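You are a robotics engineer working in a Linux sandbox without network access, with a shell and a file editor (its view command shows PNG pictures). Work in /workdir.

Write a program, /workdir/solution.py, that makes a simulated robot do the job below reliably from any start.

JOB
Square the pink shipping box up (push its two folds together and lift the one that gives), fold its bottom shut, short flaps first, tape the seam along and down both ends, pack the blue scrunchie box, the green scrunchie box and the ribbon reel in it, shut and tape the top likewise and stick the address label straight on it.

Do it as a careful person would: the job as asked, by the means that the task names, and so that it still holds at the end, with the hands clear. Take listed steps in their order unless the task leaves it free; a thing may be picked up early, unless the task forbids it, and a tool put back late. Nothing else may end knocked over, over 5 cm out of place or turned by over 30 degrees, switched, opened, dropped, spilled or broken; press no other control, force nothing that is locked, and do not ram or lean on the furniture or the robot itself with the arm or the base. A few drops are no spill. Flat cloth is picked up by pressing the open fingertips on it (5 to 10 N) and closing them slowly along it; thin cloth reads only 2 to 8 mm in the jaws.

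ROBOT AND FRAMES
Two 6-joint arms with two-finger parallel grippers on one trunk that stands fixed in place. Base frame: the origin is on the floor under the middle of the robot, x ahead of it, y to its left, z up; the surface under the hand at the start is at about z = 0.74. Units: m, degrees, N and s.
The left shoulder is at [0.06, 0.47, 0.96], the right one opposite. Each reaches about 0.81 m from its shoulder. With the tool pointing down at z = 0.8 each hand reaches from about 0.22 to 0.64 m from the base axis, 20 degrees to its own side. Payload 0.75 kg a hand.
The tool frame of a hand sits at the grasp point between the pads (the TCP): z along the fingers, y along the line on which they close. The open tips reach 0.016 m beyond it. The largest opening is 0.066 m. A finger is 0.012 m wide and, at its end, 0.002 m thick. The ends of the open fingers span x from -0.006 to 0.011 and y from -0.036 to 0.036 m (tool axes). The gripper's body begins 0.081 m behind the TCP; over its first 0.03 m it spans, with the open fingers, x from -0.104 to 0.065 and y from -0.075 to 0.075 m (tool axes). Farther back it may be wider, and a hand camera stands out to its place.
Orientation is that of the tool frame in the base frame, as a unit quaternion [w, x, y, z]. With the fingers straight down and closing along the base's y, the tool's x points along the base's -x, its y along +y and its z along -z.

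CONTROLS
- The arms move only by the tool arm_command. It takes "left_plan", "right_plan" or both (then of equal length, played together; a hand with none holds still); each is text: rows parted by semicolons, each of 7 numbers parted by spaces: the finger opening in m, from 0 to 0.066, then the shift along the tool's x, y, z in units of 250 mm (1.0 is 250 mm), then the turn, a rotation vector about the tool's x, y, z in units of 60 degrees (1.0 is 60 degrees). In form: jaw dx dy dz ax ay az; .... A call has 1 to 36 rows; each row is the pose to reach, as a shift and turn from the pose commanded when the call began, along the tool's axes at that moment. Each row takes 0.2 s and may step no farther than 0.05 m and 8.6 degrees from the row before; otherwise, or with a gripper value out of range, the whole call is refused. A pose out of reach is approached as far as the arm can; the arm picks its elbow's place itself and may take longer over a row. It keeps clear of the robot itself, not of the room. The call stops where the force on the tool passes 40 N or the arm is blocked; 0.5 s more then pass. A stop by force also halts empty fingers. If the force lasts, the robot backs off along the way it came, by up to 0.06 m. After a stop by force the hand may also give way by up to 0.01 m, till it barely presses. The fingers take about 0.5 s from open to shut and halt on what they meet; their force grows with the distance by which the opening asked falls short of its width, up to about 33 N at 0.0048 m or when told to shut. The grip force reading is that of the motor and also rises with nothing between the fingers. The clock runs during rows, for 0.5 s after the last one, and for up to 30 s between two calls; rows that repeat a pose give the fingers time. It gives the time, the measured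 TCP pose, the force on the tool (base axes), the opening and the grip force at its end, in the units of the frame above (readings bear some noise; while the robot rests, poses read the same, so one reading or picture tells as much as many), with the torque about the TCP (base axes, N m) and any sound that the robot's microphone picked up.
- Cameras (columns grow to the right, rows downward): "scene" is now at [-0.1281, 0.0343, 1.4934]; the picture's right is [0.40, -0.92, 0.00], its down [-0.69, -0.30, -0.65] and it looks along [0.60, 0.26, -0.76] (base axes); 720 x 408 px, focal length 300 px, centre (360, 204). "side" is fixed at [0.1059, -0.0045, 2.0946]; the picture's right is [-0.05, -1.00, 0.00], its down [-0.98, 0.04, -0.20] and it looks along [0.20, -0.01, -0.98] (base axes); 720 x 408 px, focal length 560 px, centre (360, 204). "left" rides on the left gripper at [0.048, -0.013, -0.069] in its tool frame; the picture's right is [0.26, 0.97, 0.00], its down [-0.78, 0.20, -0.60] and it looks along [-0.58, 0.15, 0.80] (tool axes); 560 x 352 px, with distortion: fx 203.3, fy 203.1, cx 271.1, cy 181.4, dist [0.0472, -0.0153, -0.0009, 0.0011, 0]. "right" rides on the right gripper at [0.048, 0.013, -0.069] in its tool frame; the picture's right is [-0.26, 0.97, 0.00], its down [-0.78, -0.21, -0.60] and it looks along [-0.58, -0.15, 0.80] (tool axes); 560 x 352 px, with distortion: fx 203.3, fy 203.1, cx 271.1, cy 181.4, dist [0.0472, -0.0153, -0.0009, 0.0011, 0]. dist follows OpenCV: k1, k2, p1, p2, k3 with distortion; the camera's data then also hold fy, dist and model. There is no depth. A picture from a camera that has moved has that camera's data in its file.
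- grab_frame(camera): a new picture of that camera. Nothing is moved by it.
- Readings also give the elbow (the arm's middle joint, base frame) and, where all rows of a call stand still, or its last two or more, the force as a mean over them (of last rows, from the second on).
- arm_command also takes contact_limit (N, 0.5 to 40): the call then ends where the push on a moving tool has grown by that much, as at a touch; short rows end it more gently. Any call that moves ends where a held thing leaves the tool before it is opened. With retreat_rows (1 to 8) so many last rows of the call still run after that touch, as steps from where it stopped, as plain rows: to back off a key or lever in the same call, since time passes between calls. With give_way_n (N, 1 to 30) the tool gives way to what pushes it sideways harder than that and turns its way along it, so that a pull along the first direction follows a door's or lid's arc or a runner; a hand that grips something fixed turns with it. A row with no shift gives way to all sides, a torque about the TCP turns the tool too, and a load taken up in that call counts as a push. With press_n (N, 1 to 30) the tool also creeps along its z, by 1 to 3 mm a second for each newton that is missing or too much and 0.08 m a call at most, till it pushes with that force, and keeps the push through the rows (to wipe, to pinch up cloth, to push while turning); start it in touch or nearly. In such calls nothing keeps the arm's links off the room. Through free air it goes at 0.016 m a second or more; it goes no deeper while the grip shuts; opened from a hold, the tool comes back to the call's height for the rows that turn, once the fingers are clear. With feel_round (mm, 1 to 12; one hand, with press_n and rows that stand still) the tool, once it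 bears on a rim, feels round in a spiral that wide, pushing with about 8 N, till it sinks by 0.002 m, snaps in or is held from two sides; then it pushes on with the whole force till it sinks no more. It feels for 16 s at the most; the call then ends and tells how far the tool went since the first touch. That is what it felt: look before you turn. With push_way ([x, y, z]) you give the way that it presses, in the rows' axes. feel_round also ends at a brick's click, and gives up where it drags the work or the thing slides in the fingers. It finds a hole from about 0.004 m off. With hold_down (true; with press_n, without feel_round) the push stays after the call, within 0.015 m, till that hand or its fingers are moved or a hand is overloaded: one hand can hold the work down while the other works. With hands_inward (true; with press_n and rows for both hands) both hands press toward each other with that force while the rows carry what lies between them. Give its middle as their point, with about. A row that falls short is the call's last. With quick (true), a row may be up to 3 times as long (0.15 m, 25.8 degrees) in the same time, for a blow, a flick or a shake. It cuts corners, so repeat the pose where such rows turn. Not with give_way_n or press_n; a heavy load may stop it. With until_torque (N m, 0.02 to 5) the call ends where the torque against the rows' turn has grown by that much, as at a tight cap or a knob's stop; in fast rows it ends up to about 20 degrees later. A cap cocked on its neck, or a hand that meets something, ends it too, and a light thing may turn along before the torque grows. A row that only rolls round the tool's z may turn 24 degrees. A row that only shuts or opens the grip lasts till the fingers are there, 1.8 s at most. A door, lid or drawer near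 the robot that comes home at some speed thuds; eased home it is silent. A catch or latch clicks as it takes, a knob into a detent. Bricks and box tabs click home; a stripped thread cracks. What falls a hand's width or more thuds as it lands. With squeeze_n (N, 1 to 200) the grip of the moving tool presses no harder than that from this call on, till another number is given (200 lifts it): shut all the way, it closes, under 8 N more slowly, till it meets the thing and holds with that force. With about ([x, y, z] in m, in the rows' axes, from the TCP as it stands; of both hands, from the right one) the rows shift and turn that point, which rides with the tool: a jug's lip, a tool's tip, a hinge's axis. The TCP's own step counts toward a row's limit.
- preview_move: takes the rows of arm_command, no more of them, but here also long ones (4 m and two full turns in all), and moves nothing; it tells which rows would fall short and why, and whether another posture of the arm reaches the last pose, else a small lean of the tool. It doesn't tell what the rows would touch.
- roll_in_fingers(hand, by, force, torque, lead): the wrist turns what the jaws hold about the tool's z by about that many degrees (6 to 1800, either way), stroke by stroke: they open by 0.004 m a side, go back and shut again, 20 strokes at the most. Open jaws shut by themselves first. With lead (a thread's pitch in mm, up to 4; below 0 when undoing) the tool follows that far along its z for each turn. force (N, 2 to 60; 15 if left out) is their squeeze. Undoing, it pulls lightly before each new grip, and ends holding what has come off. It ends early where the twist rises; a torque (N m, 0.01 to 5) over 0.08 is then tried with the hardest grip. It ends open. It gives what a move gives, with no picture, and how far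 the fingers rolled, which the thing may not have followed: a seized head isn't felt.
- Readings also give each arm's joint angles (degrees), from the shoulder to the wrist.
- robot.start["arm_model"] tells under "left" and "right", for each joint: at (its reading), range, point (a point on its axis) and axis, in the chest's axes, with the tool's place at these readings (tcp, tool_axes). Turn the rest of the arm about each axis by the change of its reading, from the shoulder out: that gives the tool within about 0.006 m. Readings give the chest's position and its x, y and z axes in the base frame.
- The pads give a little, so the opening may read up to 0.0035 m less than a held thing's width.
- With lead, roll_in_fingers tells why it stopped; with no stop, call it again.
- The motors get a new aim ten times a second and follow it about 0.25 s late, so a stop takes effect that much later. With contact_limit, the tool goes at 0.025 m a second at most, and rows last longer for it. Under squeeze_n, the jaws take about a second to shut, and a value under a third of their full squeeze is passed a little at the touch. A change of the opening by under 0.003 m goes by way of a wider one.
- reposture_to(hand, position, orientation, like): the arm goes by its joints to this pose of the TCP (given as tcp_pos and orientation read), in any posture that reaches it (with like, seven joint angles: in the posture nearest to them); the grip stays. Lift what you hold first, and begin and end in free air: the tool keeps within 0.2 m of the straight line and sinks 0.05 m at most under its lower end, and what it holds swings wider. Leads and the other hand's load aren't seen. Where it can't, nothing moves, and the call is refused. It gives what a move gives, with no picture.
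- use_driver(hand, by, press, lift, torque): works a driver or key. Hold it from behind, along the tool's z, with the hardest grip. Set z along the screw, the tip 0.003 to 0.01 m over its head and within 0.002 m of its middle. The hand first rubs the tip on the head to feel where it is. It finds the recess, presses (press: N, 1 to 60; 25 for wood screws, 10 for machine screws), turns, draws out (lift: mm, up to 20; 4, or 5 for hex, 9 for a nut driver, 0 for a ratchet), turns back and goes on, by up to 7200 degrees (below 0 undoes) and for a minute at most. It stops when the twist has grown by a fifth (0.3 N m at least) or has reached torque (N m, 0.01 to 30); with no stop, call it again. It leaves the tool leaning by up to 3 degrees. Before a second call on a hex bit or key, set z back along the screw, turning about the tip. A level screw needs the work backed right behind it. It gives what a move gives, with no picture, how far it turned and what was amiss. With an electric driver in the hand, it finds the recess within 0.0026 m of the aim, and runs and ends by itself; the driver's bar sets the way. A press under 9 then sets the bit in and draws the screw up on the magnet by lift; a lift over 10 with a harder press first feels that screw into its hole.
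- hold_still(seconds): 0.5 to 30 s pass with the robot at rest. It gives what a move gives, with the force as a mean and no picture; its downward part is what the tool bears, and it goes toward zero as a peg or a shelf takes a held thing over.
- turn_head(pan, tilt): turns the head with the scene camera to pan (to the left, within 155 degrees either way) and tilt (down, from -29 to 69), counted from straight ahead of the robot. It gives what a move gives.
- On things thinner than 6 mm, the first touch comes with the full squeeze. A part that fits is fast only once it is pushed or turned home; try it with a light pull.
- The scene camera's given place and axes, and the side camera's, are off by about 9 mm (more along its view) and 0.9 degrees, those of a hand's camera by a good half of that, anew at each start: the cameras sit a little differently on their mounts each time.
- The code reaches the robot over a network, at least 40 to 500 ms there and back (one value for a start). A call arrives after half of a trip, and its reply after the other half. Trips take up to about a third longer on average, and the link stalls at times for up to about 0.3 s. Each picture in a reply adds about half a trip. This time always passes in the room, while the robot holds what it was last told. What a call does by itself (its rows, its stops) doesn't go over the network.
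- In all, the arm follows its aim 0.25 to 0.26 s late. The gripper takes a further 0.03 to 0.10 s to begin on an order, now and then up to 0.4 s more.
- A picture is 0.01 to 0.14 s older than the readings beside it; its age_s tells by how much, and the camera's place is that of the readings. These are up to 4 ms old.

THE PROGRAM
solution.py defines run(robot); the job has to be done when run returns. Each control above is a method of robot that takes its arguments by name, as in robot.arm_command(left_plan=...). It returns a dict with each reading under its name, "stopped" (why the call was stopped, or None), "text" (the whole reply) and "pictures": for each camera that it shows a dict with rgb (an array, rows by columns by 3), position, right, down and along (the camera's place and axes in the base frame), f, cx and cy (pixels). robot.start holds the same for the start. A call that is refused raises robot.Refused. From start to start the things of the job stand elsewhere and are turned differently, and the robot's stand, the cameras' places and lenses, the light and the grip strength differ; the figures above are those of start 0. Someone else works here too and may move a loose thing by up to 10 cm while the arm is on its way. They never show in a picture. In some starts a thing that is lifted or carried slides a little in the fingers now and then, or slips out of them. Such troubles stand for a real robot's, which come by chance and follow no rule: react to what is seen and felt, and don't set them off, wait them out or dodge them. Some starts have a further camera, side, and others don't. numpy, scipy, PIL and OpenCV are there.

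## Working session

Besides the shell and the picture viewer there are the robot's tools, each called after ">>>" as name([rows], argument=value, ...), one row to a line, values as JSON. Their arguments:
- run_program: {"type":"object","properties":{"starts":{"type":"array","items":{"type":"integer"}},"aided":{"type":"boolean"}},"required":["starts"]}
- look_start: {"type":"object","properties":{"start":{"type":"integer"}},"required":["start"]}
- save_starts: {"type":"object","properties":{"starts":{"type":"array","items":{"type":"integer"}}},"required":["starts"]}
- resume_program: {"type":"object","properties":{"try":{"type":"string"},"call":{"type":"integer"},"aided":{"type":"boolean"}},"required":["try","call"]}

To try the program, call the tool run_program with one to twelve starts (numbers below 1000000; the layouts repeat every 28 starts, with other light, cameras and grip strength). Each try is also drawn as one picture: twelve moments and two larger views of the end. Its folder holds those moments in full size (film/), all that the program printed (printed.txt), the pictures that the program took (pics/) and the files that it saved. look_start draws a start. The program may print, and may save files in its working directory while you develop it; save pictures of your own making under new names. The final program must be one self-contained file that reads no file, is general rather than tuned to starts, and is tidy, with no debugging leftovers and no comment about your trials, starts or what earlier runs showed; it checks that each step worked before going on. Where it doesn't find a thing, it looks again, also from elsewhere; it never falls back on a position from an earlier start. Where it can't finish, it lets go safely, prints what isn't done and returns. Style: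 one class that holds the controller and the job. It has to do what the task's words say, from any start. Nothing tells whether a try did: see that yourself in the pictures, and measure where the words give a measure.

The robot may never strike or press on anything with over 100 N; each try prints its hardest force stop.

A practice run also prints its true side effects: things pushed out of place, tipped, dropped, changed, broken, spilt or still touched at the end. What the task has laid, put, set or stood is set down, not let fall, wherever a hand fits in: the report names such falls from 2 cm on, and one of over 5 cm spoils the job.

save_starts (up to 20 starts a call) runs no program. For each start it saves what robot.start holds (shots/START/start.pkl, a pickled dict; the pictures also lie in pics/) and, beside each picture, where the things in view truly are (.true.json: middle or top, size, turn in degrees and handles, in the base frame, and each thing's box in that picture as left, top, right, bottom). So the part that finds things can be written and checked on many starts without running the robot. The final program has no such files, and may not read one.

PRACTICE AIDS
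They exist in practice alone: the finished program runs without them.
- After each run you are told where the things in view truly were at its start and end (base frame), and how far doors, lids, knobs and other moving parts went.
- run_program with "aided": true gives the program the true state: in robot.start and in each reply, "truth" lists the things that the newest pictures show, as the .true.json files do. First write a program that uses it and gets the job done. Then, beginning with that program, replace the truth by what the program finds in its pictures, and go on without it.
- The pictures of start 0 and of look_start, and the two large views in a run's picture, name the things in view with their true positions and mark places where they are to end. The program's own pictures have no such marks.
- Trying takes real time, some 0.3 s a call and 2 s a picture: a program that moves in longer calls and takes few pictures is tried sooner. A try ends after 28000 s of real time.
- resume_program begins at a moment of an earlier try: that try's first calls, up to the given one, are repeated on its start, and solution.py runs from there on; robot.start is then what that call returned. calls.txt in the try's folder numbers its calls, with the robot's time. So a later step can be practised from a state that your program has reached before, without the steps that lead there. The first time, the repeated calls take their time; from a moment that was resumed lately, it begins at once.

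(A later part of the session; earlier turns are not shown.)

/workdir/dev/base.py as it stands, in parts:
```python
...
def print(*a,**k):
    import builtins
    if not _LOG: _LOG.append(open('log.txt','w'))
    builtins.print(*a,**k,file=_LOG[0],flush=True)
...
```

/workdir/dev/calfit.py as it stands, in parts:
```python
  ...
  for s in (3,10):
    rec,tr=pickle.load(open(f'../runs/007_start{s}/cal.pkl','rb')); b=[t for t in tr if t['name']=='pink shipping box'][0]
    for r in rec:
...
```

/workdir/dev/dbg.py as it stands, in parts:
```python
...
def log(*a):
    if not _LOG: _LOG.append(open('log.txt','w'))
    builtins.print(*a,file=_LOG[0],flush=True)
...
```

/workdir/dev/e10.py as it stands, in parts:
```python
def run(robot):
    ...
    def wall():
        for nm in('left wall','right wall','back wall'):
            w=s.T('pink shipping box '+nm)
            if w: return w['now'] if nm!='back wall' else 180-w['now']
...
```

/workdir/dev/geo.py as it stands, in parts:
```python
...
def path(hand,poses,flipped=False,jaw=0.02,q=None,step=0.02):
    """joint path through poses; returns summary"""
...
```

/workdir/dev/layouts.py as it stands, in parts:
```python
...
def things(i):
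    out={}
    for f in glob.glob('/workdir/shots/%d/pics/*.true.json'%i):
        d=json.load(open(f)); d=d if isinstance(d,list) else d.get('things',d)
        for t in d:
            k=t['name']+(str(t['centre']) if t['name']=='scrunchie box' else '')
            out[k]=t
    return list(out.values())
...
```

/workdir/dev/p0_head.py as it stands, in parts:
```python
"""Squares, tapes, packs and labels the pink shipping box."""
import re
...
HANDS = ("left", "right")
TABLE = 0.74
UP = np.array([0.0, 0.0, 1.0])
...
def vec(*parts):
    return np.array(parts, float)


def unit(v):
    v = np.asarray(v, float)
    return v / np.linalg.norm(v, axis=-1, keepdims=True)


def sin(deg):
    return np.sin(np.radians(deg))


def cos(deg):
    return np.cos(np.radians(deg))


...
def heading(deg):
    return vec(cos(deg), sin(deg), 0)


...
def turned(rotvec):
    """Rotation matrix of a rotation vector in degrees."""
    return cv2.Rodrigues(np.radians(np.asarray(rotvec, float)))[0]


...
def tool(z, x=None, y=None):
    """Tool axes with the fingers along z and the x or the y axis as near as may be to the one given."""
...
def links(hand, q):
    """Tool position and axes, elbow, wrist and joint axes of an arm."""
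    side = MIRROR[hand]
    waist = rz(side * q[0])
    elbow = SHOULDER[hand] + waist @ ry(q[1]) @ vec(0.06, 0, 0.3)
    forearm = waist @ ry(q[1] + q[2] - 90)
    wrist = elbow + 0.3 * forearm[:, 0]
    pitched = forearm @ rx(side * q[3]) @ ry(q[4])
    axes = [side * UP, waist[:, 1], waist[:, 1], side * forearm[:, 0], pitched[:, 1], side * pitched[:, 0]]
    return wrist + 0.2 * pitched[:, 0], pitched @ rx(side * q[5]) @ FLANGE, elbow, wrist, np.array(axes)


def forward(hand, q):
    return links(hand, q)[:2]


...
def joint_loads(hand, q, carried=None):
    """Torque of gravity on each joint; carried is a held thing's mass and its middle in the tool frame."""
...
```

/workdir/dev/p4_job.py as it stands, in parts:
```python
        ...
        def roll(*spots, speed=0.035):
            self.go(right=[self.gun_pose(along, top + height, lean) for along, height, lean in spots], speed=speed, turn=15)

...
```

```bash
cd /workdir/dev; cat > p1_see.py <<'E'
# ---------------------------------------------------------------------- shapes

LONG, SHORT, CARD, FLAP = 0.21, 0.15, 0.0035, 0.075
CORNERS = np.array([[i, j, k] for i in (0, 1) for j in (0, 1) for k in (0, 1)], float)


def block(origin, *edges):
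    return origin + CORNERS @ np.array(edges)


def brick(x, y, yaw, length, width, height, foot=TABLE):
    u, v = length * heading(yaw), width * heading(yaw + 90)
    return block(vec(x, y, foot) - u / 2 - v / 2, u, v, height * UP)


def drum(x, y, radius, height, foot=TABLE):
    ring = np.array([vec(x, y, foot) + radius * heading(angle) for angle in range(0, 360, 15)])
    return np.vstack([ring, ring + height * UP])


def carton(front, e, inward, skew, bottom=(0, 0, 0, 0), top=(0, 0, 0, 0)):
    """The plates of the box. front is the middle of the front wall's inner face, e runs along that wall,
    skew is the angle between the walls; the flaps' angles go front, right, back, left."""
    axis = -np.cross(e, inward)
    side = SHORT * (cos(skew) * e + sin(skew) * inward)
    corners = [front - LONG / 2 * e, front + LONG / 2 * e, front + LONG / 2 * e + side, front - LONG / 2 * e + side]
    plates = []
    for k, start in enumerate(corners):
        run = corners[(k + 1) % 4] - start
        along = unit(run)
        out = np.cross(axis, along)
        half = 0.0445 if k % 2 else 0.048
        plates.append(block(start - half * axis, run, 2 * half * axis, CARD * out))
        for way, angle in ((-axis, bottom[k]), (axis, top[k])):
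            plates.append(block(start + half * way + 0.003 * along, run - 0.006 * along,
                                FLAP * (cos(angle) * way - sin(angle) * out), CARD * (sin(angle) * way + cos(angle) * out)))
    return plates


def flat_carton(x, y, yaw, skew=2.0):
    return carton(vec(x, y, TABLE + CARD), heading(yaw), UP, skew)


# ---------------------------------------------------------------------- pictures


def ramp(x, low, high):
    return np.clip((x - low) / (high - low), 0, 1)


def pink(r, b, light):
    return ramp(r, 0.17, 0.3) * ramp(r, 0.95, 0.8) * ramp(b, -0.17, -0.07) * ramp(b, 0.45, 0.33) * ramp(light, 0.1, 0.2)


def blue(r, b, light):
    return ramp(r, -0.3, -0.55) * ramp(b, -0.05, 0.08) * ramp(light, 0.08, 0.16)


def green(r, b, light):
    return ramp(r + b, -0.25, -0.42) * ramp(r, -0.04, -0.12) * ramp(b, -0.08, -0.17) * ramp(light, 0.12, 0.22)


def purple(r, b, light):
    return ramp(b, 0.45, 0.7) * ramp(r, 0.15, 0.35) * ramp(light, 0.05, 0.1)


def red(r, b, light):
    return ramp(r, 0.7, 0.95) * ramp(b, -0.45, -0.3) * ramp(b, 0.45, 0.3) * ramp(light, 0.06, 0.12)


def amber(r, b, light):
    return ramp(r, 0.15, 0.3) * ramp(b, -0.35, -0.6) * ramp(light, 0.08, 0.16)


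def white(r, b, light):
    return ramp(light, 0.55, 0.8) * ramp(np.hypot(r, b), 0.25, 0.15)


def dark(r, b, light):
    return ramp(light, 0.5, 0.35) * ramp(r, 0.25, 0.1)


class View:
    """A picture with its camera; colours are counted against that of the table."""

    def __init__(self, name, picture, joints=None):
        self.name, self.joints = name, joints
        self.rgb = cv2.GaussianBlur(picture["rgb"].astype(np.float32), (0, 0), 0.6)
        self.given = vec(*picture["position"]), np.column_stack([picture[k] for k in ("right", "down", "along")])
        self.position, self.axes = self.given
        self.focal = vec(picture["f"], picture.get("fy", picture["f"]))
        self.centre = vec(picture["cx"], picture["cy"]) - 0.5
        self.dist = picture.get("dist", np.zeros(5))
        self.grey = np.full(3, 160.0)

    def correct(self, error):
        """Sets the camera's true place: error holds a hand's joint offsets, then the mount's shift (mm) and turn."""
        position, axes = self.given
        if self.joints is None:
            self.position, self.axes = position + axes @ error[:3] / 1000, axes @ turned(error[3:])
            return
        p, R = forward(self.name, self.joints)
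        true_p, true_R = forward(self.name, self.joints + error[:6])
        self.position = true_p + true_R @ (R.T @ (position - p) + error[6:9] / 1000)
        self.axes = true_R @ turned(error[9:]) @ R.T @ axes

    def bend(self, x, y):
        k1, k2, p1, p2, k3 = self.dist
        r2 = np.minimum(x * x + y * y, 3.5)
        return 1 + r2 * (k1 + r2 * (k2 + r2 * k3)), 2 * p1 * x * y + p2 * (r2 + 2 * x * x), p1 * (r2 + 2 * y * y) + 2 * p2 * x * y

    def project(self, points):
        x, y, z = np.moveaxis((points - self.position) @ self.axes, -1, 0)
        x, y = x / np.maximum(z, 1e-4), y / np.maximum(z, 1e-4)
        scale, dx, dy = self.bend(x, y)
        return self.centre + self.focal * np.stack([x * scale + dx, y * scale + dy], -1)

    def rays(self, pixels):
        x0, y0 = x, y = np.moveaxis((pixels - self.centre) / self.focal, -1, 0)
        for _ in range(6):
            scale, dx, dy = self.bend(x, y)
            x, y = (x0 - dx) / scale, (y0 - dy) / scale
        return unit(np.stack([x, y, np.ones_like(x)], -1) @ self.axes.T)

    def shows(self, pixels, margin=1):
        return np.all((pixels >= margin) & (pixels <= vec(*self.rgb.shape[1::-1]) - 1 - margin), axis=-1)

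    def colours(self, pixels):
        """Colours at these pixels; black beyond the picture."""
        at = np.moveaxis(pixels, -1, 0)[::-1]
        found = np.stack([map_coordinates(self.rgb[..., k], at, order=1, mode="nearest") for k in range(3)], -1)
        return found * self.shows(pixels)[..., None] / self.grey

    def share(self, hue, points):
        """How much each of these points of the room looks like the hue, 0 to 1."""
        return like(hue, self.colours(self.project(points)))

    def table_grey(self):
        """The colour of the bare table in this picture."""
        spots = np.stack(np.meshgrid(np.arange(0.26, 0.6, 0.008), np.arange(-0.5, 0.3, 0.008), TABLE), -1).reshape(-1, 3)
        found = self.colours(self.project(spots)) * self.grey + 4
        found = found[found.min(1) > 0.6 * np.percentile(found.min(1), 95)]
        tints = np.log(found[:, [0, 2]] / found[:, 1:2])
        middle = np.zeros(2)
        for radius in (0.22, 0.15, 0.1, 0.06):
            near = np.linalg.norm(tints - middle, axis=1) < radius
            middle = np.median(tints[near], axis=0) if near.any() else middle
        return found[near] - 4

    def outline(self, solids, others=(), spacing=3.0, clear=3.5):
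        """Points on the outline of convex solids against the background, each as two corners' numbers and the
        fraction between them, with its pixel and the outward direction there; others may stand in the way."""
        cones, samples, first = [], [], 0
        for number, solid in enumerate([*solids, *others]):
            rays = solid - self.position
            frame = tool(unit(rays).sum(0), x=self.axes[:, 0] + 0.37 * self.axes[:, 1])
            local = rays @ frame
            hull = cv2.convexHull((1e3 * local[:, :2] / np.maximum(local[:, 2:], 1e-4)).astype(np.float32), returnPoints=False)[:, 0]
            a, b = hull, np.roll(hull, -1)
            walls = unit(np.cross(rays[a], rays[b]))
            cones.append(walls * np.sign(walls @ frame[:, 2])[:, None])
            if number < len(solids):
                counts = np.rint(np.linalg.norm(unit(rays[a]) - unit(rays[b]), axis=1) * self.focal[0] / spacing + 0.3)
                samples += [(first + i, first + j, (k + 0.5) / count, *wall)
                            for i, j, count, wall in zip(a, b, counts.astype(int), cones[-1]) for k in range(count)]
                first += len(solid)
        samples = np.array(samples).reshape(-1, 6)
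        points = on_edges(solids, samples)
        pixels = self.project(points)
        corners = np.vstack(solids)
        run = self.project(points + 1e-4 * unit(corners[samples[:, 1].astype(int)] - corners[samples[:, 0].astype(int)])) - pixels
        outward = unit(run[:, ::-1] * (1, -1) + 1e-12)
        outward *= np.sign(((self.project(points - 1e-4 * samples[:, 3:]) - pixels) * outward).sum(1))[:, None]

        def covered(step, which):
            rays = self.rays(pixels + step * outward)
            return np.any([np.all(rays @ walls.T > 0, axis=1) for walls in which], axis=0)

        free = self.shows(pixels, 5) & (unit(points - self.position) @ self.axes[:, 2] > 0.5)
        free &= ~covered(0.15, cones) & ~covered(clear, cones) & covered(-2.5, cones[:len(solids)])
        return samples[free, :3], pixels[free], outward[free]

    def edges(self, hue, solids, reach, others=(), dark_ground=False):
        """Looks across the solids' outline, up to reach pixels away, for where the hue ends.
        Gives the outline's points for which it is found, the pixels there, the directions, and the share found."""
        samples, pixels, outward = self.outline(solids, others)
        steps = np.arange(-reach - 4, reach + 4.1, 0.5)
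        lines = pixels[:, None] + steps[:, None] * outward[:, None]
        colours = self.colours(lines)
        shares = like(hue, colours)
        count = len(steps) - 16
        inner = sum(shares[:, k:k + count] for k in range(2, 7)) / 5
        outer = sum(shares[:, k:k + count] for k in range(10, 15)) / 5
        score = inner - outer + 0.2 * (shares[:, 7:7 + count] - shares[:, 9:9 + count])
        best = np.argmax(score - 0.15 * np.abs(steps[8:-8]) / reach, axis=1)
        rows = np.arange(len(best))
        window = colours[rows[:, None], best[:, None] + np.arange(17)]
        inside, outside = window[:, :4].mean(1), window[:, -4:].mean(1)
        good = (inner - outer)[rows, best] > 0.6
        good &= self.shows(lines[rows, best + 16]) & (dark_ground | (outside.mean(1) > 0.4))
        tint = lambda c: c / (c.sum(-1, keepdims=True) + 0.05)
        across = (inside - outside) if dark_ground else np.cross(np.cross(outside, inside), outside)
        mix = ((window - outside[:, None]) * across[:, None]).sum(2) / (((inside - outside) * across).sum(1)[:, None] + 1e-9)
        shift = 0.5 * (np.clip(mix[:, 3:14], -0.2, 1.2).sum(1) - 5.5)
        found = pixels + (steps[best + 8] + shift)[:, None] * outward
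        return samples[good], found[good], outward[good], good.sum() / max(len(good), 1)


def like(hue, colours):
    c = colours + 0.025
    return hue(np.log(c[..., 0] / c[..., 1]), np.log(c[..., 2] / c[..., 1]), colours.mean(-1))


def on_edges(solids, samples):
    corners = np.vstack(solids)
    a, b = corners[samples[:, 0].astype(int)], corners[samples[:, 1].astype(int)]
    return a + samples[:, 2:3] * (b - a)


def fit(views, hue, shape, guess, spread, reaches=(12, 6, 3, 2), cameras=None, **options):
    """Moves the numbers of a shape, each within about its spread, till its outline lies on the edges in the views.
    cameras, if given, sets the views' cameras from the numbers. Gives the numbers, their uncertainty as a share of
    the spread, and how many of the outline's points agree."""
    guess, spread = np.asarray(guess, float), np.asarray(spread, float)
    x = np.zeros(len(guess))

    def solids(x):
        if cameras:
            cameras(guess + x * spread)
        return shape(guess + x * spread)

    def misses(x):
        shapes = solids(x)
        return np.concatenate([((view.project(on_edges(shapes, samples)) - found) * outward).sum(1)
                               for view, (samples, found, outward, _) in zip(views, seen)])

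    for reach in reaches:
        shapes = solids(x)
        seen = [view.edges(hue, shapes, reach, **options) for view in views]
        for step in range(4):
            miss = misses(x)
            if step % 2 == 0:
                slope = np.column_stack([(misses(x + 1e-3 * d) - miss) / 1e-3 for d in np.eye(len(x))])
            width = max(0.6, reach / (2 + step))
            weight = 0.25 / (width**2 + miss**2)
            normal = slope.T @ (slope * weight[:, None]) + np.eye(len(x))
            x = x - np.linalg.solve(normal, slope.T @ (weight * miss) + x)
    agree = int((np.abs(misses(x)) < 1.2).sum())
    return guess + x * spread, np.sqrt(np.diag(np.linalg.inv(normal))), agree


E
cat > v0.py <<'E'
import sys,pickle,glob,json,time; sys.path.insert(0,'/workdir')
exec(open('/workdir/dev/p0_head.py').read()); exec(open('/workdir/dev/p1_see.py').read())
np.set_printoptions(precision=2,suppress=True,linewidth=170)
def draw(v,solids,seen=None,k=2,box=None):
    im=cv2.resize(np.clip(v.rgb[...,::-1],0,255).astype(np.uint8),None,fx=k,fy=k,interpolation=cv2.INTER_CUBIC)
    P=lambda p:(int(round((p[0]+.5)*k-.5)),int(round((p[1]+.5)*k-.5)))
    if solids:
        for p in v.outline(solids)[1]: cv2.circle(im,P(p),1,(255,255,0),-1)
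    if seen is not None:
        for p in seen[1]: cv2.circle(im,P(p),1,(0,0,255),-1)
    if box: im=im[int(box[1]*k):int(box[3]*k),int(box[0]*k):int(box[2]*k)]
    return im
def tile(ims,cols,out='/workdir/tmp/a.png'):
    h=max(i.shape[0] for i in ims);w=max(i.shape[1] for i in ims); rows=(len(ims)+cols-1)//cols
    M=np.zeros((rows*h,cols*w,3),np.uint8)
    for n,i in enumerate(ims): M[n//cols*h:n//cols*h+i.shape[0],n%cols*w:n%cols*w+i.shape[1]]=i
    cv2.imwrite(out,M)
E
cat > v1.py <<'E'
from v0 import *
OLD={(3,'left'):[-0.96,-0.69,0.72,1.71,-0.2,0.3,-4.57,1.45,12.08,0.47,0.01,-0.13],(3,'right'):[-1.51,-0.27,-0.1,2.56,1.24,-1.05,-5.64,1.27,3.26,-0.0,-0.48,0.61],(10,'left'):[0.36,-0.35,0.64,-0.53,-1.3,-1.79,-1.53,0.5,16.22,0.23,-0.12,-0.03],(10,'right'):[1.7,-0.28,0.07,-5.52,0.6,-1.14,5.92,-0.33,4.97,0.16,0.4,0.48]}
SP=np.r_[1.2,.7,.7,3,1.3,1.3,5,5,9,.5,.5,.5]
for s in(3,10):
    rec,tr=pickle.load(open(f'../runs/007_start{s}/cal.pkl','rb')); b=[t for t in tr if t['name']=='pink shipping box'][0]
    V=[View(r['h'],r['pic'],r['q']) for r in rec]
    for h in HANDS:
        g=np.median(np.vstack([v.table_grey() for v in V if v.name==h]),0); print(g)
        for v in V:
            if v.name==h: v.grey=g
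    def cams(x):
        for v in V: v.correct(x[3:15] if v.name=='left' else x[15:27])
    t=time.time()
    x,sd,n=fit(V,pink,lambda x:flat_carton(*x[:3]),np.r_[b['centre'][:2],b['yaw'],np.zeros(24)],np.r_[.01,.01,2,SP,SP],(30,20,12,6,3,2),cams)
    print('t',time.time()-t,n,'box err',1e3*(x[:2]-b['centre'][:2]),x[2]-b['yaw'],sd[:3]*(10,10,2))
    for h,o in zip(HANDS,(3,15)): print(h,x[o:o+12],'\n  old',np.array(OLD[s,h]),'\n  sd ',sd[o:o+12]*SP)
S=flat_carton(*x[:3])
tile([draw(v,S,v.edges(pink,S,2),1.6) for v in V[::9]],2)
E
python3 v1.py
```

```text
[161.67 158.75 145.31]
[165.68 161.57 147.95]
t 7.147019147872925 4605 box err [-1.74 -1.45] -0.31399728067238186 [0.39 0.3  0.07]
left [-0.68 -0.33  0.41  1.7  -0.09  0.45 -3.11  0.7  10.54  0.51  0.05 -0.05] 
  old [-0.96 -0.69  0.72  1.71 -0.2   0.3  -4.57  1.45 12.08  0.47  0.01 -0.13] 
  sd  [0.03 0.05 0.05 0.01 0.03 0.47 0.25 0.44 0.37 0.04 0.04 0.46]
right [-1.4  -0.4   0.31  2.51  1.09  0.25 -5.09  3.46  2.32  0.4  -0.23 -0.11] 
  old [-1.51 -0.27 -0.1   2.56  1.24 -1.05 -5.64  1.27  3.26 -0.   -0.48  0.61] 
  sd  [0.04 0.05 0.05 0.02 0.02 0.47 0.26 0.47 0.34 0.05 0.04 0.46]
[153.82 143.36 125.74]
[172.57 159.52 141.64]
t 7.253974676132202 5094 box err [-3.1 -5. ] -0.41332546572773765 [0.28 0.31 0.05]
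left [ 0.76 -0.2   0.34 -0.49 -1.33 -1.5  -2.46  0.74 17.48  0.35  0.27  0.29] 
  old [ 0.36 -0.35  0.64 -0.53 -1.3  -1.79 -1.53  0.5  16.22  0.23 -0.12 -0.03] 
  sd  [0.02 0.04 0.05 0.02 0.03 0.47 0.2  0.41 0.35 0.04 0.03 0.46]
right [ 1.28  0.01  0.46 -5.37  0.62 -0.4   8.32  0.15  2.    0.34  0.32 -0.08] 
  old [ 1.7  -0.28  0.07 -5.52  0.6  -1.14  5.92 -0.33  4.97  0.16  0.4   0.48] 
  sd  [0.05 0.05 0.04 0.01 0.03 0.47 0.29 0.53 0.21 0.04 0.04 0.46]
```

View /workdir/tmp/a.png

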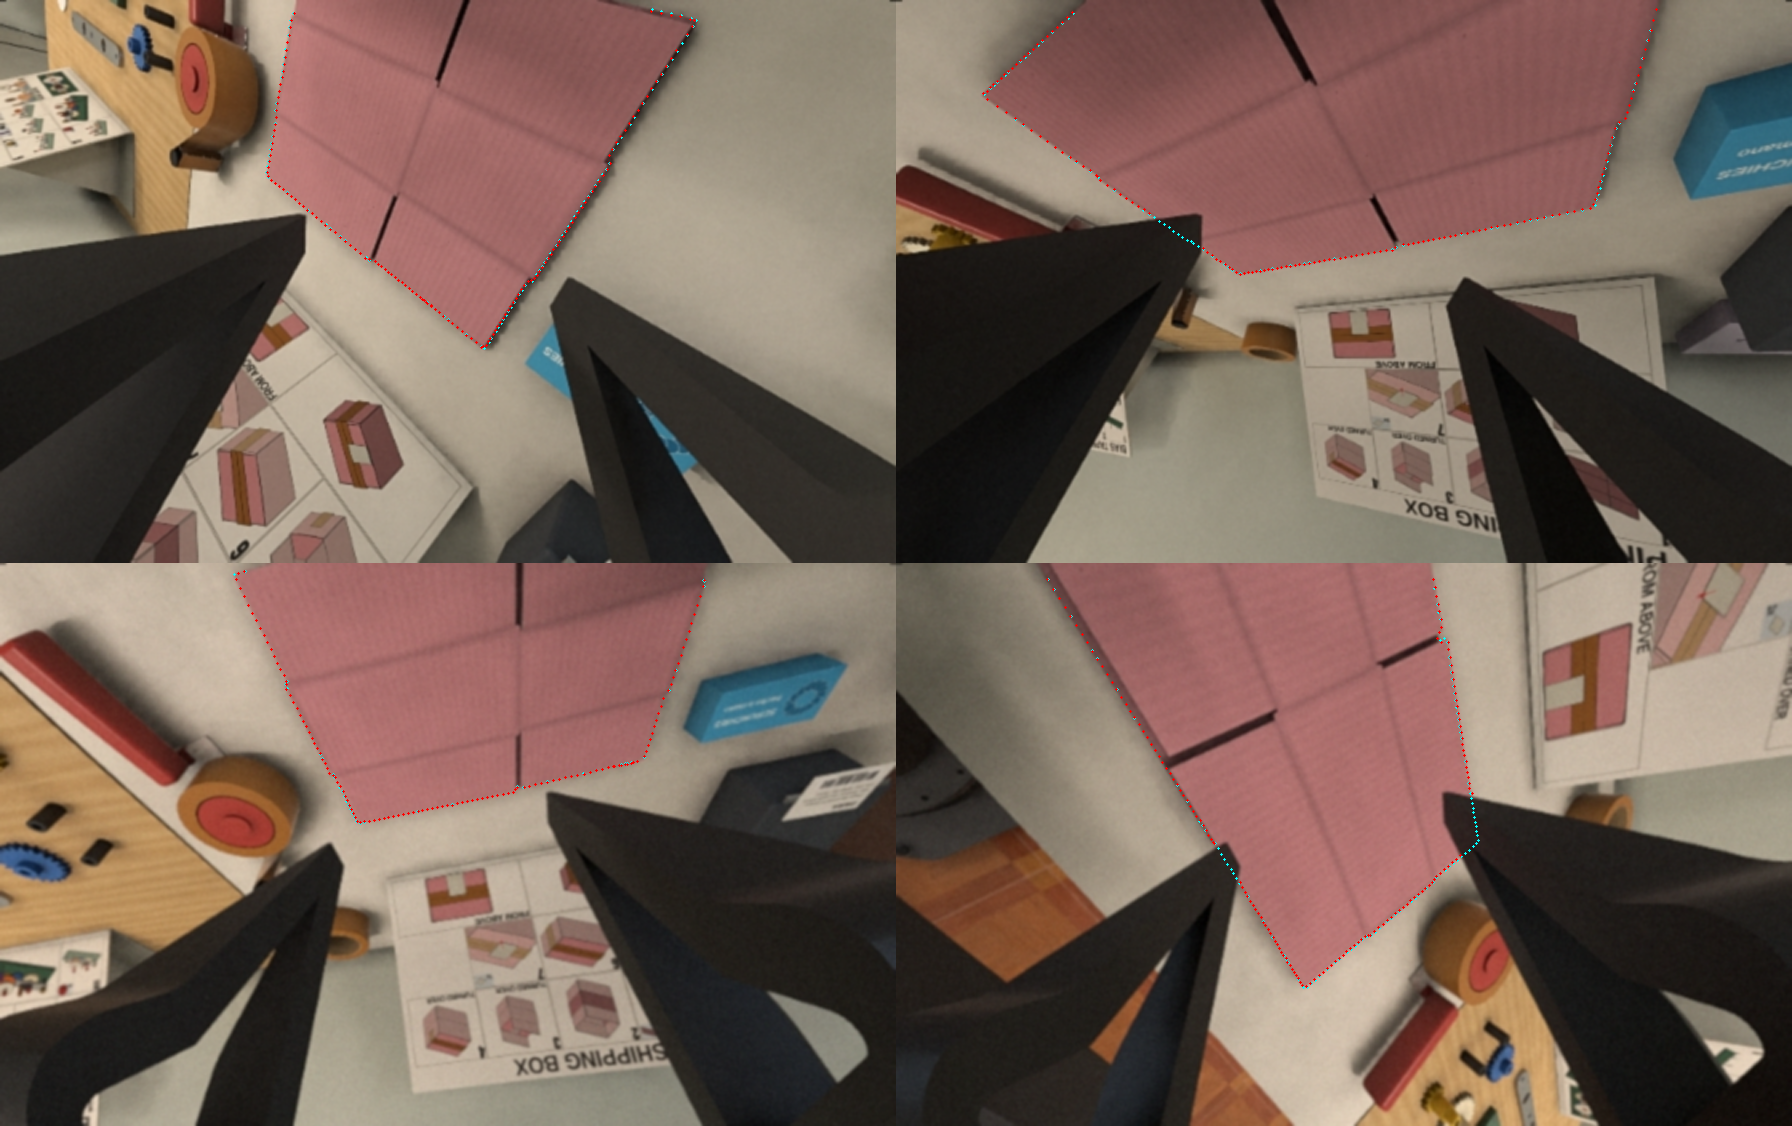

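```bash
cd /workdir/dev; cat > v2.py <<'E'
from v0 import *
SP=np.r_[1.2,.7,.7,3,1.3,1.3,5,5,9,.5,.5,.5]
def lid(x,y,yaw,g):
    t,s0,s1,ll,ls,ins,z0,z1=g[:8]*1e-3
    e,n=heading(yaw),heading(yaw+90); A=vec(x,y,0)-0.105*e
    a,b,c=A+s0*e+(0.747+z0)*UP,A+0.15*e+(0.7522+z1)*UP,A+(0.36+s1)*e+(0.7522+z1)*UP
    out=[]
    for p,q,h,l in((a,b,0.0445,0.1195+ls),(b,c,0.048,0.123+ll)):
        out.append(block(p-h*n,q-p,2*h*n,-t*UP)); d=unit(q-p)
        out.append(block(p-l*n+ins*d,q-p-2*ins*d,2*l*n,-t*UP))
    return out
for s in(3,10):
    rec,tr=pickle.load(open(f'../runs/007_start{s}/cal.pkl','rb')); b=[t for t in tr if t['name']=='pink shipping box'][0]
    V=[View(r['h'],r['pic'],r['q']) for r in rec]
    for h in HANDS:
        g=np.median(np.vstack([v.table_grey() for v in V if v.name==h]),0)
        for v in V:
            if v.name==h: v.grey=g
    def cams(x):
        for v in V: v.correct(x[3:15] if v.name=='left' else x[15:27]); v.centre=v.c0+x[35:37]
    for v in V: v.c0=v.centre.copy()
    for sp in(.0003,.01):
        x,sd,n=fit(V,pink,lambda x:lid(*x[:3],x[27:]),np.r_[b['centre'][:2],b['yaw'],np.zeros(24),2,0,0,0,1,3,0,0,0,0],np.r_[sp,sp,.3,SP,SP,2,1,.01,.01,2,2,1,.01,1,1],(30,20,12,6,3,2,2),cams)
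        print(n,'box err',1e3*(x[:2]-b['centre'][:2]),x[2]-b['yaw'],x[27:])
        for h,o in zip(HANDS,(3,15)): print('  ',h,x[o:o+12])
    S=lid(*x[:3],x[27:]); e=heading(x[2]); n=heading(x[2]+90)
    rows=[]
    for v in V:
        sm,f,o,_=v.edges(pink,S,2); P=on_edges(S,sm); m=((f-v.project(P))*o).sum(1)*np.linalg.norm(P-v.position,axis=1)/203*1e3
        rows+=list(zip((P-vec(*x[:2],0))@e+.105,(P-vec(*x[:2],0))@n,m,sm[:,0]%2))
    r=np.array(rows)
    for nm,k in(('left end wall',(r[:,0]<.006)&(abs(r[:,1])<.045)),('left end flap',(r[:,0]<.008)&(abs(r[:,1])>.048)&(abs(r[:,1])<.115)),('right wall',(r[:,0]>.35)&(abs(r[:,1])<.048)),('right flap',(r[:,0]>.35)&(abs(r[:,1])>.05)&(abs(r[:,1])<.118)),('near short a',(r[:,1]<-.117)&(r[:,0]<.07)),('near short b',(r[:,1]<-.117)&(r[:,0]<.15)&(r[:,0]>.07)),('far short a',(r[:,1]>.117)&(r[:,0]<.07)),('far short b',(r[:,1]>.117)&(r[:,0]<.15)&(r[:,0]>.07)),('near long',(r[:,1]<-.12)&(r[:,0]>.15)),('far long',(r[:,1]>.12)&(r[:,0]>.15))):
        print('     %-14s'%nm,*['n %4d med %.2f mad %.2f |'%(len(m),np.median(m),np.median(abs(m-np.median(m)))) for side in(0,1) if len(m:=r[k&(r[:,3]==side),2])>3])
E
python3 v2.py
```

```text
4273 box err [-0.64 -0.42] -0.18964934025335367 [ 1.31  0.12  0.    0.    1.44  3.62 -1.55 -0.    0.28  0.4 ]
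   left [-0.84 -0.66  0.71  1.68 -0.23  0.26 -3.37  0.77 12.81  0.41 -0.03 -0.05]
   right [-1.48 -0.44  0.17  2.52  1.15  0.1  -4.99  2.28  4.68  0.19 -0.43 -0.18]
4268 box err [-2.27 -0.78] -0.09451506553121192 [ 1.07  0.03 -0.    0.    1.46  3.67 -1.77 -0.    0.33  0.33]
   left [-0.72 -0.61  0.72  1.69 -0.21  0.45 -3.37  1.09 12.24  0.47  0.   -0.08]
   right [-1.36 -0.36  0.21  2.49  1.18  0.09 -5.14  2.35  3.64  0.18 -0.39 -0.12]
     left end wall  n  322 med -0.12 mad 0.29 | n   80 med 0.10 mad 0.22 |
     left end flap  n  352 med 0.38 mad 0.51 | n   84 med -0.54 mad 0.30 |
     right wall     n  375 med -0.30 mad 0.42 | n   54 med 0.78 mad 0.31 |
     right flap     n  417 med -0.08 mad 0.32 | n   45 med -0.27 mad 0.29 |
     near short a   n  174 med -0.10 mad 0.56 | n   93 med 1.79 mad 0.57 |
     near short b   n  246 med -0.42 mad 0.41 | n  128 med 2.25 mad 0.74 |
     far short a    n  193 med 0.05 mad 0.43 | n    4 med -0.60 mad 0.11 |
     far short b    n  260 med -0.64 mad 0.34 |
     near long      n  624 med 0.11 mad 0.27 | n  316 med -0.14 mad 0.22 |
     far long       n  611 med 0.21 mad 0.26 | n    9 med -0.16 mad 0.81 |
4566 box err [-1.88 -1.75] -0.30430515352102816 [ 5.27  1.25  0.   -0.    2.17  3.29 -0.31 -0.    0.32  0.93]
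   left [ 0.57 -0.16  0.28 -0.47 -1.22 -1.86 -2.98  0.12 16.84  0.13  0.12  0.21]
   right [ 1.46 -0.48  0.55 -5.37  0.53 -0.12  8.3   2.28  5.08  0.58  0.09 -0.06]
4727 box err [-3.64 -5.53] -0.07879981116653312 [ 4.22  0.02 -0.    0.    1.68  3.56 -1.14 -0.    0.09  0.47]
   left [ 0.74 -0.18  0.23 -0.44 -1.29 -1.5  -3.09 -0.04 18.61  0.2   0.23  0.18]
   right [ 1.19 -0.07  0.49 -5.35  0.64 -0.56  7.97  0.59  2.41  0.45  0.26 -0.14]
     left end wall  n  406 med 0.09 mad 0.40 | n   98 med -0.06 mad 0.22 |
     left end flap  n  383 med 0.25 mad 0.70 | n  129 med -0.22 mad 0.44 |
     right wall     n  413 med -0.33 mad 0.48 | n   20 med 0.75 mad 0.07 |
     right flap     n  491 med 0.05 mad 0.30 | n   42 med -0.34 mad 0.45 |
     near short a   n  143 med -0.13 mad 0.71 | n  120 med 0.31 mad 0.34 |
     near short b   n  219 med -0.97 mad 0.99 | n  189 med 0.84 mad 0.53 |
     far short a    n  281 med 0.02 mad 0.37 | n    4 med -1.30 mad 0.16 |
     far short b    n  371 med -0.73 mad 0.36 |
     near long      n  454 med 0.22 mad 0.52 | n  329 med -0.45 mad 0.35 |
     far long       n  825 med 0.31 mad 0.34 | n   28 med -1.49 mad 0.62 |
```

```bash
cd /workdir/dev; cat > v3.py <<'E'
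from v0 import *
src=open('v2.py').read(); exec(src[src.index('SP='):src.index('for s in')])
for s in(3,10):
    rec,tr=pickle.load(open(f'../runs/007_start{s}/cal.pkl','rb')); b=[t for t in tr if t['name']=='pink shipping box'][0]
    V=[View(r['h'],r['pic'],r['q']) for r in rec]
    for h in HANDS:
        g=np.median(np.vstack([v.table_grey() for v in V if v.name==h]),0)
        for v in V:
            if v.name==h: v.grey=g
    for v,r in zip(V,rec): v.c0=v.centre.copy(); v.f0=v.focal.copy(); v.load=joint_loads(v.name,v.joints); v.way=np.sign(r['q']-r['qprev']); v.d0=np.array(v.dist); v.g0=v.given
    def cams(x):
        for v in V:
            k=HANDS.index(v.name); e=x[3+12*k:15+12*k].copy(); y=x[35:]
            e[:6]+=y[6:12]*v.load+y[12:18]*v.way+y[18:24]*np.tanh(v.load/0.05)+y[32+6*k:38+6*k]*v.joints/100
            v.correct(e); v.centre=v.c0+y[2*k:2*k+2]; v.focal=v.f0*(1+y[4+k]/100); v.position=v.position+y[24+3*k:27+3*k]/1e3; v.dist=v.d0+vec(y[30+k]/100,0,0,0,0)
    x0=np.r_[b['centre'][:2],b['yaw'],np.zeros(24),2,0,0,0,1,3.5,-1,0,np.zeros(44)]
    base=np.r_[.01,.01,.3,SP,SP,2,1,.01,.01,2,2,1,.01,np.full(44,1e-4)]
    x0=fit(V,pink,lambda x:lid(*x[:3],x[27:]),x0,base,(30,20,12,6,3),cams)[0]
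    S=lid(*x0[:3],x0[27:]); seen=[v.edges(pink,S,2) for v in V]
    for nm,idx,sp in(('none',[],1),('pp',range(4),2),('f',(4,5),2),('flex',range(6,12),.3),('backlash',range(12,18),.3),('gravlash',range(18,24),.3),('base',range(24,30),4),('k1',(30,31),2),('gain',range(32,44),.5),('all',range(44),.5)):
        sp_=base.copy(); sp_[35+np.array(list(idx),int)]=sp; g=x0.copy(); g[3:27]=0
        def f(z):
            x=g+z*sp_; cams(x); S=lid(*x[:3],x[27:])
            return np.r_[np.concatenate([((v.project(on_edges(S,sm))-fo)*o).sum(1) for v,(sm,fo,o,_) in zip(V,seen)]),0.3*z]
        act=np.where(sp_>2e-4)[0]; z=(x0-g)/sp_
        def ff(w): zz=z.copy(); zz[act]=w; return f(zz)
        r=least_squares(ff,z[act],loss='soft_l1',f_scale=.3,max_nfev=6); z[act]=r.x; x=g+z*sp_
        print(s,nm,'cost %.1f'%r.cost,'box',1e3*(x[:2]-b['centre'][:2]),x[35+np.array(list(idx),int)] if nm!='all' else x[35:])
E
time python3 v3.py
```

```text
3 none cost 296.5 box [-1.9  -1.23] []
3 pp cost 293.7 box [-1.94 -1.25] [ 0.3   0.13  0.42 -0.26]
3 f cost 295.9 box [-1.94 -1.25] [-0.19 -0.13]
3 flex cost 267.0 box [-3.61 -1.38] [ 0.    0.03 -0.06 -0.14 -0.11  5.89]
3 backlash cost 293.5 box [-2.06 -1.1 ] [-0.    0.01  0.    0.   -0.   -0.03]
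3 gravlash cost 285.7 box [-2.13 -1.44] [-0.   -0.09  0.09 -0.04 -0.03  0.29]
3 base cost 281.7 box [-2.91 -1.26] [ 0.3   1.25  4.48 -0.19 -1.19  0.85]
3 k1 cost 296.3 box [-1.88 -1.24] [-0.07  0.02]
3 gain cost 260.6 box [-3.48 -0.53] [ 0.61  0.89  0.26  0.09  0.09 -0.14 -0.27  0.32  0.15  0.03  0.08  0.02]
3 all cost 223.9 box [-3.69 -1.65] [ 0.93  1.72  0.17 -0.07 -1.05  0.22 -0.   -0.02 -0.05  0.15 -0.44 -0.05  0.   -0.01  0.    0.   -0.   -0.02 -0.   -0.08  0.27 -0.06  0.02  0.24  0.01  2.39  3.86 -0.
 -2.2  -2.1  -1.07  0.18  0.58  0.5  -0.04  0.14 -0.32 -0.14 -0.54  0.08 -0.18  0.33 -0.09  0.  ]
10 none cost 405.2 box [-3.69 -6.13] []
10 pp cost 404.0 box [-3.66 -6.13] [-0.04  0.17  0.44  0.15]
10 f cost 402.8 box [-3.75 -6.18] [-0.45 -0.17]
10 flex cost 400.3 box [-3.62 -5.54] [ 0.   -0.02  0.   -0.1  -0.25  1.88]
10 backlash cost 402.1 box [-3.16 -6.13] [-0.   -0.01  0.    0.02 -0.    0.02]
10 gravlash cost 396.1 box [-4.27 -6.45] [ 0.   -0.02  0.1   0.02 -0.05  0.22]
10 base cost 363.8 box [-2.94 -4.72] [ 0.18 -2.1   8.79 -0.29  1.92 -0.44]
10 k1 cost 402.5 box [-3.74 -6.04] [-0.26 -0.32]
10 gain cost 387.9 box [-5.01 -6.71] [ 0.33  0.28  0.37  0.2   0.44  0.01 -0.02 -0.1  -0.1  -0.21  0.15  0.05]
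10 all cost 315.1 box [-3.35 -5.21] [ 0.3  -0.09  0.44 -0.14 -0.94 -0.06  0.    0.01 -0.29  0.17  0.22  0.1  -0.    0.    0.    0.04 -0.02 -0.04  0.    0.1   1.24 -0.   -0.01  0.13  0.01 -1.86 10.12 -0.01
  1.77 -2.56 -0.53  0.14  0.07 -0.69 -0.41 -0.14  0.12  0.05 -0.34 -0.94 -0.67  0.06  0.02  0.05]
real	1m10.229s
user	1m20.407s
sys	0m0.363s
```

```bash
cd /workdir/dev; python3 - <<'E'
from layouts import things
import collections
seen=collections.defaultdict(list)
for i in range(28):
    for t in things(i):
        if 'centre' in t and not t['name'].startswith('pink shipping box '): seen[t['name']].append(t)
import numpy as np
for k,v in seen.items():
    c=np.array([t['centre'] for t in v]); print(k,len(v),c.min(0),c.max(0),v[0].get('size'),v[0].get('tilt'),v[0].get('foot_top_z'))
E
grep -rh "out of reach\|other arm\|fell short\|falls short" ../runs/*/log.txt | cut -c1-330 | sort | uniq | shuf -n 5 --random-source=v0.py; grep -rh ">>" ../runs/04*/log.txt | cut -c1-400 | sed 's/[0-9.]\+/N/g' | sort | uniq -c | sort -rn | head -12
```

```text
pink shipping box 25 [ 0.321 -0.291  0.742] [0.486 0.024 0.742] [0.21, 0.096, 0.004] 0 [0.74, 0.743]
scrunchie box 56 [ 0.247 -0.093  0.757] [0.551 0.283 0.757] [0.105, 0.052, 0.034] 0 [0.74, 0.774]
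ribbon reel 28 [ 0.289 -0.107  0.753] [0.556 0.257 0.753] [0.054, 0.054, 0.027] 0 [0.74, 0.767]
address label 28 [0.401 0.022 0.816] [0.596 0.225 0.816] [0.076, 0.06, 0.0] 0 [0.815, 0.816]
label feeder 27 [0.451 0.032 0.777] [0.647 0.22  0.777] [0.12, 0.118, 0.075] 0 [0.74, 0.815]
shipping box leaflet 9 [ 0.634 -0.254  0.873] [ 0.766 -0.166  0.873] [0.42, 0.193, 0.265] 0 [0.74, 1.005]
red tape gun 10 [ 0.383 -0.603  0.769] [ 0.507 -0.422  0.769] [0.307, 0.125, 0.058] 0 [0.74, 0.798]
yellow rag 4 [0.494 0.508 0.863] [0.543 0.608 0.863] None None None
desk lamp 3 [0.651 0.48  1.088] [0.651 0.48  1.088] [0.17, 0.374, 0.456] 0 [0.86, 1.316]
desk lamp switch 2 [0.723 0.433 0.882] [0.723 0.433 0.882] None None None
   >> right hand out of reach, approached as far as the arm can: row 2 (row 2: the arm would meet the robot's body; short by 0.023 m and 0.0 degrees)
   >> left hand out of reach, approached as far as the arm can: row 3 (row 3: the arm would meet the other arm; short by 0.007 m and 0.0 degrees)
   >> right hand out of reach, approached as far as the arm can: row 1 (row 1: the arm would meet the robot's body; short by 0.008 m and 0.0 degrees)
   >> right hand out of reach, approached as far as the arm can: row 4 (row 4: joint 6 at its end (1 is at the shoulder); short by 0.007 m and 3.0 degrees)
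   >> right hand out of reach, approached as far as the arm can: row 4 (row 4: the arm would meet the robot's body; short by 0.021 m and 1.0 degrees)
     18    >> heard: rip
      4    >> heard: snap
      3    >> heard: rip, rip, rip
      3    >> heard: rip, rip
      2    >> stopped in row N (right hand): the force on the tool passed its limit at N N (the readings are from after the stop); the commanded pose is now the measured one
      1    >> stopped in row N (left hand): the force on the tool passed its limit at N N (the readings are from after the stop); the commanded pose is now the measured one
      1    >> heard: snap, rip, rip
      1    >> heard: rip, snap, rip
      1    >> heard: rip, snap
      1    >> heard: rip, rip, rip, rip, rip
      1    >> heard: rip, rip, rip, rip
```

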